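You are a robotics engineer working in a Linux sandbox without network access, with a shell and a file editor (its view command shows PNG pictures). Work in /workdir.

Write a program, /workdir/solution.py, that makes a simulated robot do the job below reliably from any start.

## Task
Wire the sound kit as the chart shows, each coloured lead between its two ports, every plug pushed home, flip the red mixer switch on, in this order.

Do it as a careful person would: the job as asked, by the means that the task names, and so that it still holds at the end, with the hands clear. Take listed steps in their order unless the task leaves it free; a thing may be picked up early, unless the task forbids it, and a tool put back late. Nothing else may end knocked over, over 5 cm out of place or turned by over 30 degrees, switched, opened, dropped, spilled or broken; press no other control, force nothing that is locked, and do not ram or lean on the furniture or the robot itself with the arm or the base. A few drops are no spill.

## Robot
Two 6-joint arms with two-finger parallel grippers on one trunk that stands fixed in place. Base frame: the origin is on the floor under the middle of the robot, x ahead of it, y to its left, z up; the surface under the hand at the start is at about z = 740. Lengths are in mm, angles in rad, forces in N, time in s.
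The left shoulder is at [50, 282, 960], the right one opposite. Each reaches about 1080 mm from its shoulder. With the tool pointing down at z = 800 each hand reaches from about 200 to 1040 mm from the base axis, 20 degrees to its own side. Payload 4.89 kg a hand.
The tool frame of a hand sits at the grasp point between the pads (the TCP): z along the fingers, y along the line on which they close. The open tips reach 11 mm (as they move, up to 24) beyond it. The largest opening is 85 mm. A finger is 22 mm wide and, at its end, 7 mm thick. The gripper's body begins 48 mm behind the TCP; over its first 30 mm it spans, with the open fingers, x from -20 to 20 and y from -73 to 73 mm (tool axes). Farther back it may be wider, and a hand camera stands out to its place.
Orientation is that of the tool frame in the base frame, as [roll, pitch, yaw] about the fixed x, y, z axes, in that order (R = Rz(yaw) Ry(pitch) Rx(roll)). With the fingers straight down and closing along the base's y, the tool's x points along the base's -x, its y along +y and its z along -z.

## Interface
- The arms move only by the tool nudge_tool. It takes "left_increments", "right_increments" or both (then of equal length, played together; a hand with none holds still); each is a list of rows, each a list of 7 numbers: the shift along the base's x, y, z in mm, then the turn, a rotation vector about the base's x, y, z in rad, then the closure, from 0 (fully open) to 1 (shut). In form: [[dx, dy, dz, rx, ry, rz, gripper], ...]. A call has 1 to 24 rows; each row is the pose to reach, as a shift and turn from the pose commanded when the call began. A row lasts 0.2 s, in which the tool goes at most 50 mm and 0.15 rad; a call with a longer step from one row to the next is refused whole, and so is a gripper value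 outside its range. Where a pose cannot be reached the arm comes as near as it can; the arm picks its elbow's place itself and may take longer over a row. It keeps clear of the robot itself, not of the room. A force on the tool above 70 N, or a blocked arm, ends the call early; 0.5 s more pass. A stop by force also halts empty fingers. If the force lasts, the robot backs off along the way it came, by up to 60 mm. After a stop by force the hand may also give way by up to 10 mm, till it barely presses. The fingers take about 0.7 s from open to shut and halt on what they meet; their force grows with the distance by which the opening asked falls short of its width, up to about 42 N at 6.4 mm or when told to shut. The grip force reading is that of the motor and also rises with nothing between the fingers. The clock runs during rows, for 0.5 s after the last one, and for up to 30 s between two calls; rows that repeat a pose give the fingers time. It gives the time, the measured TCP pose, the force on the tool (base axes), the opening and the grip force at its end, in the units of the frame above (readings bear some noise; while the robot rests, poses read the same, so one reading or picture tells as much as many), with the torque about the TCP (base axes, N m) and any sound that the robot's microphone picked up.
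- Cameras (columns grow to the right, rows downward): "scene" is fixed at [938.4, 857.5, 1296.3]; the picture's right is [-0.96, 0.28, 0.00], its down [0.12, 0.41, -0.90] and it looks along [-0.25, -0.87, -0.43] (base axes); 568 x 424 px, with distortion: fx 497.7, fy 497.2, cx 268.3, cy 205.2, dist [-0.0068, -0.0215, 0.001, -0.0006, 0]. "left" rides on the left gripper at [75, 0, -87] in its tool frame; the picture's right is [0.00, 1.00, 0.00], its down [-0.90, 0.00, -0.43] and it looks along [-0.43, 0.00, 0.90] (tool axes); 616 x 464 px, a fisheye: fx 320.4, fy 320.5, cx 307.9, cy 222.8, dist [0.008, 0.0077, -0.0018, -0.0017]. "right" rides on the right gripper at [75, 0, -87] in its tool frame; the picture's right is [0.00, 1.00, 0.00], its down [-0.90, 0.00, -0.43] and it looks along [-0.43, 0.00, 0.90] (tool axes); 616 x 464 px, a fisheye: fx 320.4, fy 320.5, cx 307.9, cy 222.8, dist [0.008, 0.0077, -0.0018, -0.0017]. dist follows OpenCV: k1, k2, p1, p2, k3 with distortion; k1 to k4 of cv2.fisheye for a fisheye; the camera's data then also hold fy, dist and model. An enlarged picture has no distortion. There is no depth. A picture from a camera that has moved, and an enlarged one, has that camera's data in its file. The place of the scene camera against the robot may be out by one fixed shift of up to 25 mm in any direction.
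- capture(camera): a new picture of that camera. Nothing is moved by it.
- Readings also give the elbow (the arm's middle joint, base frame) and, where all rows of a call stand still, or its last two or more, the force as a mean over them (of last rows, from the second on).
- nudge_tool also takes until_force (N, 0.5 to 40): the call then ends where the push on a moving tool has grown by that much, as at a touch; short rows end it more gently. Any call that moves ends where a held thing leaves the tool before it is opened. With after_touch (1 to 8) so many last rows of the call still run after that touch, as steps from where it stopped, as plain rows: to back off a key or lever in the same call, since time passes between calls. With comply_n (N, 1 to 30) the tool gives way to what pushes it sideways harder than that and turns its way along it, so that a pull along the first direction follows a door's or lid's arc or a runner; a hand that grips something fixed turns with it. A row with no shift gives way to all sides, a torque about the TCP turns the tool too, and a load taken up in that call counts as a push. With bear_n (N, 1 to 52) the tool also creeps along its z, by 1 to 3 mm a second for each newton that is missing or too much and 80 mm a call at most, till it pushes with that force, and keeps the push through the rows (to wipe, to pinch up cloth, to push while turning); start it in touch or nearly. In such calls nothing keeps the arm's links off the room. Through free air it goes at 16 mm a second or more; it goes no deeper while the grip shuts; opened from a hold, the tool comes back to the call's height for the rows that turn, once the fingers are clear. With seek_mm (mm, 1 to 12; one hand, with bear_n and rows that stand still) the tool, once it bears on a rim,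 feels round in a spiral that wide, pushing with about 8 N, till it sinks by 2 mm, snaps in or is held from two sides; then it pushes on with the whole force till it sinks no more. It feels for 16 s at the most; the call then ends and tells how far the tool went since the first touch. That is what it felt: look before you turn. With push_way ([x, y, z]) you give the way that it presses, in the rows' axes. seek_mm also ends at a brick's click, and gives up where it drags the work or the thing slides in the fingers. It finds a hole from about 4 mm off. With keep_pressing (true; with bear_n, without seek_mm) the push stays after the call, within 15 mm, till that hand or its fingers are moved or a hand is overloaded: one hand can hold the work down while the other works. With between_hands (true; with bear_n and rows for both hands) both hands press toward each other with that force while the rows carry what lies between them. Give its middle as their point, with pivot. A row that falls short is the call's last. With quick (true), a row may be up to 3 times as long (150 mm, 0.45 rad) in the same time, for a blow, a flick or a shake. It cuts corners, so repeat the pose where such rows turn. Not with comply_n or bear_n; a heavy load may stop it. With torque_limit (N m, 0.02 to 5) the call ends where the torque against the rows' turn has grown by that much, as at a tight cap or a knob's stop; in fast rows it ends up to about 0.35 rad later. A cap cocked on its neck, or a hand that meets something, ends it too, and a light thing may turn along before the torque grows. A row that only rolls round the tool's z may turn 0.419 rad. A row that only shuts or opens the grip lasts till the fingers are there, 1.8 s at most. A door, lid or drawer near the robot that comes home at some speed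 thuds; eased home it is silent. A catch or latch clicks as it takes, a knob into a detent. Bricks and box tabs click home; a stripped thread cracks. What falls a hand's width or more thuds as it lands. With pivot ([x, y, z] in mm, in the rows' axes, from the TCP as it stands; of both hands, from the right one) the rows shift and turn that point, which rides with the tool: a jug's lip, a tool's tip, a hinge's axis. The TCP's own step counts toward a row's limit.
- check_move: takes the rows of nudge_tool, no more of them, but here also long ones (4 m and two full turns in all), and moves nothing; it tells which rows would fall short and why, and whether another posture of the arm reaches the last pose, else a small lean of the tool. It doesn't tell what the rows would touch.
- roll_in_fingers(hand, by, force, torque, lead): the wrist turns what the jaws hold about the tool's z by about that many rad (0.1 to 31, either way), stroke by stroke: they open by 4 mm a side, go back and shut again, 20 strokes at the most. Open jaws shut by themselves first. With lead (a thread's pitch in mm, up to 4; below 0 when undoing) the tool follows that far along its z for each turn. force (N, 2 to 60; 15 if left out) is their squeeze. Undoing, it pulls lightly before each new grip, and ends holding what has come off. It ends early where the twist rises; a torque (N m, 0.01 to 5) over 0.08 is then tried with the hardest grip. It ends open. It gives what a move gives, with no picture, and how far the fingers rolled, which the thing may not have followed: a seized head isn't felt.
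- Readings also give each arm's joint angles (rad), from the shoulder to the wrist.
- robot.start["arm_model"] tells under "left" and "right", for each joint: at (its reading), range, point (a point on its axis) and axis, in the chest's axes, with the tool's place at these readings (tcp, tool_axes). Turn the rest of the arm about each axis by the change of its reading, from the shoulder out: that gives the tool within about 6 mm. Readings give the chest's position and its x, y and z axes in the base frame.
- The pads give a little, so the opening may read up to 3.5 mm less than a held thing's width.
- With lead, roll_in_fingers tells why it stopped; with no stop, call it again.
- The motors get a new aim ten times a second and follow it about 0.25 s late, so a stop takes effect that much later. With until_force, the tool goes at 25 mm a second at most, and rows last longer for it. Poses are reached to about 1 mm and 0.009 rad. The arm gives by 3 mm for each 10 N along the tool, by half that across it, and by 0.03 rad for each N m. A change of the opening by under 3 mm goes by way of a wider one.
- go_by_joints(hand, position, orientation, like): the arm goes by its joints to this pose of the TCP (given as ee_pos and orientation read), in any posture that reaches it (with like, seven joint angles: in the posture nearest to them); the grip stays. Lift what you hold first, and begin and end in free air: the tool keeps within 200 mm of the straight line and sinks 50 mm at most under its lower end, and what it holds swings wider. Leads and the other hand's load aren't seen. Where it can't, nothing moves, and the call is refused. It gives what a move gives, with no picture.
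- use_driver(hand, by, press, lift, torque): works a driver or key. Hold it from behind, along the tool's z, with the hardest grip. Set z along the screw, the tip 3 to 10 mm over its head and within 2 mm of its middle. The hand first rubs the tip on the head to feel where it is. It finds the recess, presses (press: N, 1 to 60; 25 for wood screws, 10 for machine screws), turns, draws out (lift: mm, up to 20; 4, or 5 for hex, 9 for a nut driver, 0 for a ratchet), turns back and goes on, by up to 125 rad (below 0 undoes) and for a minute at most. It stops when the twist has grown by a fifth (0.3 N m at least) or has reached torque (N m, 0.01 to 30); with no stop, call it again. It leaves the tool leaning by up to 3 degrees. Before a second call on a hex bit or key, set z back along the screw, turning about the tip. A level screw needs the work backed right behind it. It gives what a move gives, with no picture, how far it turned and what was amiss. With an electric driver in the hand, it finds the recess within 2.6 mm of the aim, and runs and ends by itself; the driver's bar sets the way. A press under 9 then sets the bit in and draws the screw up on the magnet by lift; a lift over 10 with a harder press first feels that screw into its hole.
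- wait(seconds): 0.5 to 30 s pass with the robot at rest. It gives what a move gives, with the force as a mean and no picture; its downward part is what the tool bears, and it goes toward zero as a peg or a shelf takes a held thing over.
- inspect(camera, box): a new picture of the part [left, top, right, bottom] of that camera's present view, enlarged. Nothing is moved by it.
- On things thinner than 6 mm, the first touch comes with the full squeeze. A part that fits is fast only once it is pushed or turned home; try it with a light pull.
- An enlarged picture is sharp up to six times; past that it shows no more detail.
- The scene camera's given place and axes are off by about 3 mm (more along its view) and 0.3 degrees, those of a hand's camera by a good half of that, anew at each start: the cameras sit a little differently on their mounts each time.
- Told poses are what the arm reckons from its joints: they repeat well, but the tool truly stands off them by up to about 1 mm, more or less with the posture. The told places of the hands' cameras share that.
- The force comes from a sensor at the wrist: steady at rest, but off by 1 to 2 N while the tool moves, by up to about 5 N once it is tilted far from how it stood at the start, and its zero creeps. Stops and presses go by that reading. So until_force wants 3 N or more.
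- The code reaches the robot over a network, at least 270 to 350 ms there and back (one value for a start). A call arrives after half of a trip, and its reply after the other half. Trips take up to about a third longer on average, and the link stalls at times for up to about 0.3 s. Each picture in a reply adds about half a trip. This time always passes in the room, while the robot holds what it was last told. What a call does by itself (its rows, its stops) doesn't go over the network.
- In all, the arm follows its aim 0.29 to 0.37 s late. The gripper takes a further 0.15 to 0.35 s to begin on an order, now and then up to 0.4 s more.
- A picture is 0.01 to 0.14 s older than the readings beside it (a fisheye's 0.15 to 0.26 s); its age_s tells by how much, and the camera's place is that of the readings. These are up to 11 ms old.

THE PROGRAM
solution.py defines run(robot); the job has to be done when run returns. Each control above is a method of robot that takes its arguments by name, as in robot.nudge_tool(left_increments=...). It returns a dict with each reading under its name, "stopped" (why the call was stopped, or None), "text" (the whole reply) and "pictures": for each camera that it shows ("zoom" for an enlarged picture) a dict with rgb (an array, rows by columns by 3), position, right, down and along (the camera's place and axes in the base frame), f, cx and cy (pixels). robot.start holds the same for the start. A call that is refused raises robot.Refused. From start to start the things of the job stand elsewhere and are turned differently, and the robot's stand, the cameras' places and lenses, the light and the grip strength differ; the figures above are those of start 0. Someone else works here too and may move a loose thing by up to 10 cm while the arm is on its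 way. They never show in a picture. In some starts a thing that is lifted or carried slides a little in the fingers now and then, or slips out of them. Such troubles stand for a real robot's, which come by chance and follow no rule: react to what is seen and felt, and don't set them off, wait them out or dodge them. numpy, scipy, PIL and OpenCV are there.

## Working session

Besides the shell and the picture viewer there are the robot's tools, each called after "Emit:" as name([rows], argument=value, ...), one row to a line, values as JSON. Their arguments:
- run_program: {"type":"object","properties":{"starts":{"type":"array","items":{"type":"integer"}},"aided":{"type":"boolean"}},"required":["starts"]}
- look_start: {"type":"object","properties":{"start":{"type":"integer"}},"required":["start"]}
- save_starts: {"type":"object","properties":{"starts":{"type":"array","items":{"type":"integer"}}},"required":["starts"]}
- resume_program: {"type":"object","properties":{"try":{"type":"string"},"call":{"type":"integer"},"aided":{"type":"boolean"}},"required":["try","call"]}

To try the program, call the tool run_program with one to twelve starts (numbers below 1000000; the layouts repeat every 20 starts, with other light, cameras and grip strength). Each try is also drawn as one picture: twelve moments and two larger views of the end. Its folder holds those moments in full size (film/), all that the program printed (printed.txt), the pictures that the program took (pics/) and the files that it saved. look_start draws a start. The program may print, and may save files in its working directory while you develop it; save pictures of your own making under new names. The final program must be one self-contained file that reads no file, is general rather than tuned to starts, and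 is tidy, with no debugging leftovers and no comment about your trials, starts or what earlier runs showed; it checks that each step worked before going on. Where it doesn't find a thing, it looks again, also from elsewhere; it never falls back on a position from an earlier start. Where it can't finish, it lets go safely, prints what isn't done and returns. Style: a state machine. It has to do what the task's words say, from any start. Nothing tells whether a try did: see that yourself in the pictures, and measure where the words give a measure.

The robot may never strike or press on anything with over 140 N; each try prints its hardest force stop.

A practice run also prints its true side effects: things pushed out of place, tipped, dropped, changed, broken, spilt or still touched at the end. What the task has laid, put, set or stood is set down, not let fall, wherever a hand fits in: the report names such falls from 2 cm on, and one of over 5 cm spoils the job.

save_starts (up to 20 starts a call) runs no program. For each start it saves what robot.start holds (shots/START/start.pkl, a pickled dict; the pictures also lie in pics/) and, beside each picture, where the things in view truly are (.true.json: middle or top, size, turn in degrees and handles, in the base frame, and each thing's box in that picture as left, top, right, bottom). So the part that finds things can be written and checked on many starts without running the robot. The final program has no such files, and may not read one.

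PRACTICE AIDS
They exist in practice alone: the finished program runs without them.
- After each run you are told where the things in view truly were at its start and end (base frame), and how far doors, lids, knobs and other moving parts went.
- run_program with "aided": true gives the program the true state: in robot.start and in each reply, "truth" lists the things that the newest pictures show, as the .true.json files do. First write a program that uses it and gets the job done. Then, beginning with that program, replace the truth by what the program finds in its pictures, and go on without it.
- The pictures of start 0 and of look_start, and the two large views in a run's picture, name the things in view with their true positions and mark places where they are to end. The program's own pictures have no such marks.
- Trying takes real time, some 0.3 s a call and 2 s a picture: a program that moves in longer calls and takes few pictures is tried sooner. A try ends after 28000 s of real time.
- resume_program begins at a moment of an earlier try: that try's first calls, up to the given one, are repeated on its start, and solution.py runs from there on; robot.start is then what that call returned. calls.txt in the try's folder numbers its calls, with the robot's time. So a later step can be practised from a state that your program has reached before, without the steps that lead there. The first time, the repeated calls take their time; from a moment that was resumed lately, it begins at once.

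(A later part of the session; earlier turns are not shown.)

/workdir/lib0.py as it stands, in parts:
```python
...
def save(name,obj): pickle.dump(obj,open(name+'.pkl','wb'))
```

Emit:
run_program(starts=[0,1,2,3,4,5,6,7,8,9,14,18], aided=true)

```text
start 0: the program ran to its end; ended at 29 s after 20 calls; force stops 0; side effects: none; picture: runs/006_start0/film.png
truly, at the start (base frame, mm): red lead middle [701.0, 147.0, 752.0]; red plug middle [796.0, 80.0, 756.0], turned -138.0 degrees; red plug middle [757.0, 45.0, 756.0], turned -138.0 degrees; yellow lead middle [867.0, 297.0, 752.0]; yellow plug middle [962.0, 229.0, 756.0], turned -138.0 degrees; yellow plug middle [924.0, 195.0, 756.0], turned -138.0 degrees; blue lead middle [534.0, -2.0, 752.0]; blue plug middle [624.0, -64.0, 755.0], turned -138.0 degrees; blue plug middle [585.0, -99.0, 755.0], turned -138.0 degrees; white lead middle [784.0, 222.0, 752.0]; white plug middle [879.0, 155.0, 756.0], turned -138.0 degrees; white plug middle [841.0, 120.0, 756.0], turned -138.0 degrees; green lead middle [451.0, -78.0, 752.0]; green plug middle [546.0, -145.0, 756.0], turned -138.0 degrees; green plug middle [507.0, -179.0, 756.0], turned -138.0 degrees; orange lead middle [617.0, 72.0, 752.0]
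truly, at the end (base frame, mm): red lead middle [701.0, 147.0, 752.0]; red plug middle [796.0, 80.0, 756.0], turned -138.0 degrees; red plug middle [757.0, 45.0, 756.0], turned -138.0 degrees; yellow lead middle [867.0, 297.0, 752.0]; yellow plug middle [962.0, 229.0, 756.0], turned -138.0 degrees; yellow plug middle [924.0, 195.0, 756.0], turned -138.0 degrees; blue lead middle [534.0, -2.0, 752.0]; blue plug middle [624.0, -64.0, 755.0], turned -138.0 degrees; blue plug middle [585.0, -99.0, 755.0], turned -138.0 degrees; white lead middle [784.0, 222.0, 752.0]; white plug middle [879.0, 155.0, 756.0], turned -138.0 degrees; white plug middle [841.0, 120.0, 756.0], turned -138.0 degrees; green lead middle [451.0, -78.0, 752.0]; green plug middle [546.0, -145.0, 756.0], turned -138.0 degrees; green plug middle [507.0, -179.0, 756.0], turned -138.0 degrees; orange lead middle [617.0, 72.0, 752.0]

start 1: the program ran to its end; ended at 30 s after 20 calls; force stops 0; side effects: none; picture: runs/006_start1/film.png
truly, at the start (base frame, mm): red lead middle [698.0, 126.0, 752.0]; red plug middle [796.0, 63.0, 756.0], turned -136.0 degrees; red plug middle [759.0, 27.0, 756.0], turned -136.0 degrees; yellow lead middle [858.0, 283.0, 752.0]; yellow plug middle [956.0, 220.0, 756.0], turned -136.0 degrees; yellow plug middle [919.0, 183.0, 756.0], turned -136.0 degrees; blue lead middle [538.0, -31.0, 752.0]; blue plug middle [630.0, -88.0, 755.0], turned -136.0 degrees; blue plug middle [593.0, -125.0, 755.0], turned -136.0 degrees; white lead middle [778.0, 204.0, 752.0]; white plug middle [876.0, 141.0, 756.0], turned -136.0 degrees; white plug middle [839.0, 105.0, 756.0], turned -136.0 degrees; green lead middle [458.0, -110.0, 752.0]; green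 plug middle [556.0, -172.0, 756.0], turned -136.0 degrees; green plug middle [519.0, -209.0, 756.0], turned -136.0 degrees; orange lead middle [618.0, 48.0, 752.0]
truly, at the end (base frame, mm): red lead middle [698.0, 126.0, 752.0]; red plug middle [796.0, 63.0, 756.0], turned -136.0 degrees; red plug middle [759.0, 27.0, 756.0], turned -136.0 degrees; yellow lead middle [858.0, 283.0, 752.0]; yellow plug middle [956.0, 220.0, 756.0], turned -136.0 degrees; yellow plug middle [919.0, 183.0, 756.0], turned -136.0 degrees; blue lead middle [538.0, -31.0, 752.0]; blue plug middle [630.0, -88.0, 755.0], turned -136.0 degrees; blue plug middle [593.0, -125.0, 755.0], turned -136.0 degrees; white lead middle [778.0, 204.0, 752.0]; white plug middle [876.0, 141.0, 756.0], turned -136.0 degrees; white plug middle [839.0, 105.0, 756.0], turned -136.0 degrees; green lead middle [458.0, -110.0, 752.0]; green plug middle [556.0, -172.0, 756.0], turned -136.0 degrees; green plug middle [519.0, -209.0, 756.0], turned -136.0 degrees; orange lead middle [618.0, 48.0, 752.0]

start 2: the program ran to its end; ended at 28 s after 20 calls; force stops 0; side effects: none; picture: runs/006_start2/film.png
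truly, at the start (base frame, mm): red lead middle [676.0, 145.0, 752.0]; red plug middle [770.0, 77.0, 756.0], turned -139.0 degrees; red plug middle [731.0, 43.0, 756.0], turned -139.0 degrees; yellow lead middle [845.0, 293.0, 752.0]; yellow plug middle [939.0, 224.0, 756.0], turned -139.0 degrees; yellow plug middle [900.0, 190.0, 756.0], turned -139.0 degrees; blue lead middle [507.0, -2.0, 752.0]; blue plug middle [596.0, -65.0, 755.0], turned -139.0 degrees; blue plug middle [557.0, -99.0, 755.0], turned -139.0 degrees; white lead middle [761.0, 219.0, 752.0]; white plug middle [855.0, 150.0, 756.0], turned -139.0 degrees; white plug middle [816.0, 116.0, 756.0], turned -139.0 degrees; green lead middle [423.0, -76.0, 752.0]; green plug middle [517.0, -144.0, 756.0], turned -139.0 degrees; green plug middle [478.0, -178.0, 756.0], turned -139.0 degrees; orange lead middle [592.0, 72.0, 752.0]
truly, at the end (base frame, mm): red lead middle [676.0, 145.0, 752.0]; red plug middle [770.0, 77.0, 756.0], turned -139.0 degrees; red plug middle [731.0, 43.0, 756.0], turned -139.0 degrees; yellow lead middle [845.0, 293.0, 752.0]; yellow plug middle [939.0, 224.0, 756.0], turned -139.0 degrees; yellow plug middle [900.0, 190.0, 756.0], turned -139.0 degrees; blue lead middle [507.0, -2.0, 752.0]; blue plug middle [596.0, -65.0, 755.0], turned -139.0 degrees; blue plug middle [557.0, -99.0, 755.0], turned -139.0 degrees; white lead middle [761.0, 219.0, 752.0]; white plug middle [855.0, 150.0, 756.0], turned -139.0 degrees; white plug middle [816.0, 116.0, 756.0], turned -139.0 degrees; green lead middle [423.0, -76.0, 752.0]; green plug middle [517.0, -144.0, 756.0], turned -139.0 degrees; green plug middle [478.0, -178.0, 756.0], turned -139.0 degrees; orange lead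 middle [592.0, 72.0, 752.0]

start 3: the program ran to its end; ended at 29 s after 20 calls; force stops 0; side effects: none; picture: runs/006_start3/film.png
truly, at the start (base frame, mm): red lead middle [722.0, 254.0, 752.0]; red plug middle [817.0, 186.0, 756.0], turned -138.0 degrees; red plug middle [778.0, 151.0, 756.0], turned -138.0 degrees; yellow lead middle [889.0, 402.0, 752.0]; yellow plug middle [984.0, 335.0, 756.0], turned -138.0 degrees; yellow plug middle [946.0, 300.0, 756.0], turned -138.0 degrees; blue lead middle [555.0, 105.0, 752.0]; blue plug middle [645.0, 43.0, 755.0], turned -138.0 degrees; blue plug middle [606.0, 8.0, 755.0], turned -138.0 degrees; white lead middle [806.0, 328.0, 752.0]; white plug middle [901.0, 260.0, 756.0], turned -138.0 degrees; white plug middle [862.0, 226.0, 756.0], turned -138.0 degrees; green lead middle [472.0, 30.0, 752.0]; green plug middle [566.0, -38.0, 756.0], turned -138.0 degrees; green plug middle [528.0, -72.0, 756.0], turned -138.0 degrees; orange lead middle [639.0, 179.0, 752.0]
truly, at the end (base frame, mm): red lead middle [722.0, 254.0, 752.0]; red plug middle [817.0, 186.0, 756.0], turned -138.0 degrees; red plug middle [778.0, 151.0, 756.0], turned -138.0 degrees; yellow lead middle [889.0, 402.0, 752.0]; yellow plug middle [984.0, 335.0, 756.0], turned -138.0 degrees; yellow plug middle [946.0, 300.0, 756.0], turned -138.0 degrees; blue lead middle [555.0, 105.0, 752.0]; blue plug middle [645.0, 43.0, 755.0], turned -138.0 degrees; blue plug middle [606.0, 8.0, 755.0], turned -138.0 degrees; white lead middle [806.0, 328.0, 752.0]; white plug middle [901.0, 260.0, 756.0], turned -138.0 degrees; white plug middle [862.0, 226.0, 756.0], turned -138.0 degrees; green lead middle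 [472.0, 30.0, 752.0]; green plug middle [566.0, -38.0, 756.0], turned -138.0 degrees; green plug middle [528.0, -72.0, 756.0], turned -138.0 degrees; orange lead middle [639.0, 179.0, 752.0]

start 4: the program ran to its end; ended at 31 s after 20 calls; force stops 0; side effects: none; picture: runs/006_start4/film.png
truly, at the start (base frame, mm): red lead middle [677.0, 126.0, 752.0]; red plug middle [779.0, 70.0, 756.0], turned -132.0 degrees; red plug middle [745.0, 31.0, 756.0], turned -132.0 degrees; yellow lead middle [827.0, 293.0, 752.0]; yellow plug middle [929.0, 236.0, 756.0], turned -132.0 degrees; yellow plug middle [894.0, 198.0, 756.0], turned -132.0 degrees; blue lead middle [528.0, -40.0, 752.0]; blue plug middle [624.0, -92.0, 755.0], turned -132.0 degrees; blue plug middle [589.0, -130.0, 755.0], turned -132.0 degrees; white lead middle [752.0, 209.0, 752.0]; white plug middle [854.0, 153.0, 756.0], turned -132.0 degrees; white plug middle [819.0, 114.0, 756.0], turned -132.0 degrees; green lead middle [453.0, -124.0, 752.0]; green plug middle [555.0, -181.0, 756.0], turned -132.0 degrees; green plug middle [520.0, -219.0, 756.0], turned -132.0 degrees; orange lead middle [603.0, 43.0, 752.0]
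truly, at the end (base frame, mm): red lead middle [677.0, 126.0, 752.0]; red plug middle [779.0, 70.0, 756.0], turned -132.0 degrees; red plug middle [745.0, 31.0, 756.0], turned -132.0 degrees; yellow lead middle [827.0, 293.0, 752.0]; yellow plug middle [929.0, 236.0, 756.0], turned -132.0 degrees; yellow plug middle [894.0, 198.0, 756.0], turned -132.0 degrees; blue lead middle [528.0, -40.0, 752.0]; blue plug middle [624.0, -92.0, 755.0], turned -132.0 degrees; blue plug middle [589.0, -130.0, 755.0], turned -132.0 degrees; white lead middle [752.0, 209.0, 752.0]; white plug middle [854.0, 153.0, 756.0], turned -132.0 degrees; white plug middle [819.0, 114.0, 756.0], turned -132.0 degrees; green lead middle [453.0, -124.0, 752.0]; green plug middle [555.0, -181.0, 756.0], turned -132.0 degrees; green plug middle [520.0, -219.0, 756.0], turned -132.0 degrees; orange lead middle [603.0, 43.0, 752.0]

start 5: the program ran to its end; ended at 30 s after 20 calls; force stops 0; side effects: none; picture: runs/006_start5/film.png
truly, at the start (base frame, mm): red lead middle [648.0, 178.0, 752.0]; red plug middle [747.0, 116.0, 756.0], turned -134.0 degrees; red plug middle [711.0, 79.0, 756.0], turned -134.0 degrees; yellow lead middle [805.0, 338.0, 752.0]; yellow plug middle [904.0, 277.0, 756.0], turned -134.0 degrees; yellow plug middle [868.0, 240.0, 756.0], turned -134.0 degrees; blue lead middle [491.0, 17.0, 752.0]; blue plug middle [585.0, -38.0, 755.0], turned -134.0 degrees; blue plug middle [549.0, -75.0, 755.0], turned -134.0 degrees; white lead middle [727.0, 257.0, 752.0]; white plug middle [826.0, 197.0, 756.0], turned -134.0 degrees; white plug middle [789.0, 159.0, 756.0], turned -134.0 degrees; green lead middle [414.0, -63.0, 752.0];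 green plug middle [513.0, -124.0, 756.0], turned -134.0 degrees; green plug middle [476.0, -161.0, 756.0], turned -134.0 degrees; orange lead middle [570.0, 97.0, 752.0]
truly, at the end (base frame, mm): red lead middle [648.0, 178.0, 752.0]; red plug middle [747.0, 116.0, 756.0], turned -134.0 degrees; red plug middle [711.0, 79.0, 756.0], turned -134.0 degrees; yellow lead middle [805.0, 338.0, 752.0]; yellow plug middle [904.0, 277.0, 756.0], turned -134.0 degrees; yellow plug middle [868.0, 240.0, 756.0], turned -134.0 degrees; blue lead middle [491.0, 17.0, 752.0]; blue plug middle [585.0, -38.0, 755.0], turned -134.0 degrees; blue plug middle [549.0, -75.0, 755.0], turned -134.0 degrees; white lead middle [727.0, 257.0, 752.0]; white plug middle [826.0, 197.0, 756.0], turned -134.0 degrees; white plug middle [789.0, 159.0, 756.0], turned -134.0 degrees; green lead middle [414.0, -63.0, 752.0]; green plug middle [513.0, -124.0, 756.0], turned -134.0 degrees; green plug middle [476.0, -161.0, 756.0], turned -134.0 degrees; orange lead middle [570.0, 97.0, 752.0]

start 6: the program ran to its end; ended at 30 s after 20 calls; force stops 0; side effects: none; picture: runs/006_start6/film.png
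truly, at the start (base frame, mm): red lead middle [689.0, 124.0, 752.0]; red plug middle [788.0, 63.0, 756.0], turned -134.0 degrees; red plug middle [752.0, 26.0, 756.0], turned -134.0 degrees; yellow lead middle [845.0, 285.0, 752.0]; yellow plug middle [944.0, 224.0, 756.0], turned -134.0 degrees; yellow plug middle [908.0, 187.0, 756.0], turned -134.0 degrees; blue lead middle [532.0, -36.0, 752.0]; blue plug middle [626.0, -91.0, 755.0], turned -134.0 degrees; blue plug middle [590.0, -129.0, 755.0], turned -134.0 degrees; white lead middle [767.0, 204.0, 752.0]; white plug middle [866.0, 144.0, 756.0], turned -134.0 degrees; white plug middle [830.0, 106.0, 756.0], turned -134.0 degrees; green lead middle [454.0, -117.0, 752.0]; green plug middle [553.0, -177.0, 756.0], turned -134.0 degrees; green plug middle [517.0, -214.0, 756.0], turned -134.0 degrees; orange lead middle [610.0, 44.0, 752.0]
truly, at the end (base frame, mm): red lead middle [689.0, 124.0, 752.0]; red plug middle [788.0, 63.0, 756.0], turned -134.0 degrees; red plug middle [752.0, 26.0, 756.0], turned -134.0 degrees; yellow lead middle [845.0, 285.0, 752.0]; yellow plug middle [944.0, 224.0, 756.0], turned -134.0 degrees; yellow plug middle [908.0, 187.0, 756.0], turned -134.0 degrees; blue lead middle [532.0, -36.0, 752.0]; blue plug middle [626.0, -91.0, 755.0], turned -134.0 degrees; blue plug middle [590.0, -129.0, 755.0], turned -134.0 degrees; white lead middle [767.0, 204.0, 752.0]; white plug middle [866.0, 144.0, 756.0], turned -134.0 degrees; white plug middle [830.0, 106.0, 756.0], turned -134.0 degrees; green lead middle [454.0, -117.0, 752.0]; green plug middle [553.0, -177.0, 756.0], turned -134.0 degrees; green plug middle [517.0, -214.0, 756.0], turned -134.0 degrees; orange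 lead middle [610.0, 44.0, 752.0]

start 7: the program ran to its end; ended at 29 s after 20 calls; force stops 0; side effects: none; picture: runs/006_start7/film.png
truly, at the start (base frame, mm): red lead middle [644.0, 202.0, 752.0]; red plug middle [742.0, 137.0, 756.0], turned -136.0 degrees; red plug middle [704.0, 101.0, 756.0], turned -136.0 degrees; yellow lead middle [806.0, 356.0, 752.0]; yellow plug middle [903.0, 293.0, 756.0], turned -136.0 degrees; yellow plug middle [866.0, 257.0, 756.0], turned -136.0 degrees; blue lead middle [483.0, 46.0, 752.0]; blue plug middle [575.0, -12.0, 755.0], turned -136.0 degrees; blue plug middle [537.0, -48.0, 755.0], turned -136.0 degrees; white lead middle [725.0, 279.0, 752.0]; white plug middle [823.0, 215.0, 756.0], turned -136.0 degrees; white plug middle [785.0, 179.0, 756.0], turned -136.0 degrees; green lead middle [402.0, -32.0, 752.0]; green plug middle [500.0, -96.0, 756.0], turned -136.0 degrees; green plug middle [462.0, -132.0, 756.0], turned -136.0 degrees; orange lead middle [564.0, 124.0, 752.0]
truly, at the end (base frame, mm): red lead middle [644.0, 202.0, 752.0]; red plug middle [742.0, 137.0, 756.0], turned -136.0 degrees; red plug middle [704.0, 101.0, 756.0], turned -136.0 degrees; yellow lead middle [806.0, 356.0, 752.0]; yellow plug middle [903.0, 293.0, 756.0], turned -136.0 degrees; yellow plug middle [866.0, 257.0, 756.0], turned -136.0 degrees; blue lead middle [483.0, 46.0, 752.0]; blue plug middle [575.0, -12.0, 755.0], turned -136.0 degrees; blue plug middle [537.0, -48.0, 755.0], turned -136.0 degrees; white lead middle [725.0, 279.0, 752.0]; white plug middle [823.0, 215.0, 756.0], turned -136.0 degrees; white plug middle [785.0, 179.0, 756.0], turned -136.0 degrees; green lead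 middle [402.0, -32.0, 752.0]; green plug middle [500.0, -96.0, 756.0], turned -136.0 degrees; green plug middle [462.0, -132.0, 756.0], turned -136.0 degrees; orange lead middle [564.0, 124.0, 752.0]

start 8: the program ran to its end; ended at 30 s after 20 calls; force stops 0; side effects: none; picture: runs/006_start8/film.png
truly, at the start (base frame, mm): red lead middle [648.0, 167.0, 752.0]; red plug middle [752.0, 113.0, 756.0], turned -130.0 degrees; red plug middle [718.0, 74.0, 756.0], turned -130.0 degrees; yellow lead middle [793.0, 338.0, 752.0]; yellow plug middle [897.0, 284.0, 756.0], turned -130.0 degrees; yellow plug middle [863.0, 245.0, 756.0], turned -130.0 degrees; blue lead middle [504.0, -4.0, 752.0]; blue plug middle [601.0, -52.0, 755.0], turned -130.0 degrees; blue plug middle [568.0, -92.0, 755.0], turned -130.0 degrees; white lead middle [721.0, 252.0, 752.0]; white plug middle [824.0, 199.0, 756.0], turned -130.0 degrees; white plug middle [791.0, 159.0, 756.0], turned -130.0 degrees; green lead middle [432.0, -90.0, 752.0]; green plug middle [535.0, -143.0, 756.0], turned -130.0 degrees; green plug middle [501.0, -183.0, 756.0], turned -130.0 degrees; orange lead middle [576.0, 82.0, 752.0]
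truly, at the end (base frame, mm): red lead middle [648.0, 167.0, 752.0]; red plug middle [752.0, 113.0, 756.0], turned -130.0 degrees; red plug middle [718.0, 74.0, 756.0], turned -130.0 degrees; yellow lead middle [793.0, 338.0, 752.0]; yellow plug middle [897.0, 284.0, 756.0], turned -130.0 degrees; yellow plug middle [863.0, 245.0, 756.0], turned -130.0 degrees; blue lead middle [504.0, -4.0, 752.0]; blue plug middle [601.0, -52.0, 755.0], turned -130.0 degrees; blue plug middle [568.0, -92.0, 755.0], turned -130.0 degrees; white lead middle [721.0, 252.0, 752.0]; white plug middle [824.0, 199.0, 756.0], turned -130.0 degrees; white plug middle [791.0, 159.0, 756.0], turned -130.0 degrees; green lead middle [432.0, -90.0, 752.0]; green plug middle [535.0, -143.0, 756.0], turned -130.0 degrees; green plug middle [501.0, -183.0, 756.0], turned -130.0 degrees; orange lead middle [576.0, 82.0, 752.0]

start 9: the program ran to its end; ended at 30 s after 20 calls; force stops 0; side effects: none; picture: runs/006_start9/film.png
truly, at the start (base frame, mm): red lead middle [686.0, 209.0, 752.0]; red plug middle [781.0, 142.0, 756.0], turned -138.0 degrees; red plug middle [743.0, 107.0, 756.0], turned -138.0 degrees; yellow lead middle [852.0, 359.0, 752.0]; yellow plug middle [947.0, 293.0, 756.0], turned -138.0 degrees; yellow plug middle [909.0, 258.0, 756.0], turned -138.0 degrees; blue lead middle [520.0, 58.0, 752.0]; blue plug middle [610.0, -3.0, 755.0], turned -138.0 degrees; blue plug middle [572.0, -38.0, 755.0], turned -138.0 degrees; white lead middle [769.0, 284.0, 752.0]; white plug middle [864.0, 217.0, 756.0], turned -138.0 degrees; white plug middle [826.0, 183.0, 756.0], turned -138.0 degrees; green lead middle [437.0, -17.0, 752.0]; green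 plug middle [533.0, -84.0, 756.0], turned -138.0 degrees; green plug middle [494.0, -119.0, 756.0], turned -138.0 degrees; orange lead middle [603.0, 133.0, 752.0]
truly, at the end (base frame, mm): red lead middle [686.0, 209.0, 752.0]; red plug middle [781.0, 142.0, 756.0], turned -138.0 degrees; red plug middle [743.0, 107.0, 756.0], turned -138.0 degrees; yellow lead middle [852.0, 359.0, 752.0]; yellow plug middle [947.0, 293.0, 756.0], turned -138.0 degrees; yellow plug middle [909.0, 258.0, 756.0], turned -138.0 degrees; blue lead middle [520.0, 58.0, 752.0]; blue plug middle [610.0, -3.0, 755.0], turned -138.0 degrees; blue plug middle [572.0, -38.0, 755.0], turned -138.0 degrees; white lead middle [769.0, 284.0, 752.0]; white plug middle [864.0, 217.0, 756.0], turned -138.0 degrees; white plug middle [826.0, 183.0, 756.0], turned -138.0 degrees; green lead middle [437.0, -17.0, 752.0]; green plug middle [533.0, -84.0, 756.0], turned -138.0 degrees; green plug middle [494.0, -119.0, 756.0], turned -138.0 degrees; orange lead middle [603.0, 133.0, 752.0]

start 14: the program ran to its end; ended at 31 s after 20 calls; force stops 0; side effects: none; picture: runs/006_start14/film.png
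truly, at the start (base frame, mm): red lead middle [701.0, 258.0, 752.0]; red plug middle [802.0, 200.0, 756.0], turned -132.0 degrees; red plug middle [767.0, 162.0, 756.0], turned -132.0 degrees; yellow lead middle [852.0, 423.0, 752.0]; yellow plug middle [953.0, 366.0, 756.0], turned -132.0 degrees; yellow plug middle [918.0, 327.0, 756.0], turned -132.0 degrees; blue lead middle [549.0, 93.0, 752.0]; blue plug middle [645.0, 40.0, 755.0], turned -132.0 degrees; blue plug middle [610.0, 2.0, 755.0], turned -132.0 degrees; white lead middle [776.0, 340.0, 752.0]; white plug middle [877.0, 283.0, 756.0], turned -132.0 degrees; white plug middle [842.0, 245.0, 756.0], turned -132.0 degrees; green lead middle [474.0, 9.0, 752.0]; green plug middle [575.0, -48.0, 756.0], turned -132.0 degrees; green plug middle [540.0, -86.0, 756.0], turned -132.0 degrees; orange lead middle [625.0, 175.0, 752.0]
truly, at the end (base frame, mm): red lead middle [701.0, 258.0, 752.0]; red plug middle [802.0, 200.0, 756.0], turned -132.0 degrees; red plug middle [767.0, 162.0, 756.0], turned -132.0 degrees; yellow lead middle [852.0, 423.0, 752.0]; yellow plug middle [953.0, 366.0, 756.0], turned -132.0 degrees; yellow plug middle [918.0, 327.0, 756.0], turned -132.0 degrees; blue lead middle [549.0, 93.0, 752.0]; blue plug middle [645.0, 40.0, 755.0], turned -132.0 degrees; blue plug middle [610.0, 2.0, 755.0], turned -132.0 degrees; white lead middle [776.0, 340.0, 752.0]; white plug middle [877.0, 283.0, 756.0], turned -132.0 degrees; white plug middle [842.0, 245.0, 756.0], turned -132.0 degrees; green lead middle [474.0, 9.0, 752.0]; green plug middle [575.0, -48.0, 756.0], turned -132.0 degrees; green plug middle [540.0, -86.0, 756.0], turned -132.0 degrees; orange lead middle [625.0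, 175.0, 752.0]

start 18: the program ran to its end; ended at 28 s after 20 calls; force stops 0; side effects: none; picture: runs/006_start18/film.png
truly, at the start (base frame, mm): red lead middle [696.0, 150.0, 752.0]; red plug middle [786.0, 75.0, 756.0], turned -142.0 degrees; red plug middle [745.0, 44.0, 756.0], turned -142.0 degrees; yellow lead middle [873.0, 286.0, 752.0]; yellow plug middle [963.0, 212.0, 756.0], turned -142.0 degrees; yellow plug middle [922.0, 180.0, 756.0], turned -142.0 degrees; blue lead middle [518.0, 13.0, 752.0]; blue plug middle [603.0, -55.0, 755.0], turned -142.0 degrees; blue plug middle [562.0, -87.0, 755.0], turned -142.0 degrees; white lead middle [785.0, 218.0, 752.0]; white plug middle [874.0, 143.0, 756.0], turned -142.0 degrees; white plug middle [833.0, 112.0, 756.0], turned -142.0 degrees; green lead middle [430.0, -56.0, 752.0]; green plug middle [519.0, -130.0, 756.0], turned -142.0 degrees; green plug middle [478.0, -161.0, 756.0], turned -142.0 degrees; orange lead middle [607.0, 81.0, 752.0]
truly, at the end (base frame, mm): red lead middle [696.0, 150.0, 752.0]; red plug middle [786.0, 75.0, 756.0], turned -142.0 degrees; red plug middle [745.0, 44.0, 756.0], turned -142.0 degrees; yellow lead middle [873.0, 286.0, 752.0]; yellow plug middle [963.0, 212.0, 756.0], turned -142.0 degrees; yellow plug middle [922.0, 180.0, 756.0], turned -142.0 degrees; blue lead middle [518.0, 13.0, 752.0]; blue plug middle [603.0, -55.0, 755.0], turned -142.0 degrees; blue plug middle [562.0, -87.0, 755.0], turned -142.0 degrees; white lead middle [785.0, 218.0, 752.0]; white plug middle [874.0, 143.0, 756.0], turned -142.0 degrees; white plug middle [833.0, 112.0, 756.0], turned -142.0 degrees; green lead middle [430.0, -56.0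, 752.0]; green plug middle [519.0, -130.0, 756.0], turned -142.0 degrees; green plug middle [478.0, -161.0, 756.0], turned -142.0 degrees; orange lead middle [607.0, 81.0, 752.0]
```

```bash
cd /workdir
cat > tmp/m3.py <<'E'
import sys,glob; sys.path.insert(0,'/workdir')
from cam0 import *
from PIL import Image
D=[pickle.load(open(f'runs/006_start{i}/out.pkl','rb')) for i in [0,1,2,3,4,5,6,7,8,9,14,18]]
def grid(ims,c): 
    return np.vstack([np.hstack(ims[i:i+c]) for i in range(0,len(ims),c)])
Image.fromarray(grid([cv2.resize(d['out'][k][2]['rgb'][:330],None,fx=.75,fy=.75,interpolation=cv2.INTER_AREA) for d in D for k in (0,4)],4)).save('tmp/a.png')
Image.fromarray(grid([cv2.resize(d['out'][k][2]['rgb'],(230,230),interpolation=cv2.INTER_AREA) for d in D for k in (6,7,8,9)],8)).save('tmp/b.png')
Image.fromarray(grid([cv2.resize(d['out'][2][2]['rgb'][::-1,::-1],(400,400),interpolation=cv2.INTER_AREA) for d in D ],4)).save('tmp/c.png')
E
python3 tmp/m3.py
```

```text
(no output)
```

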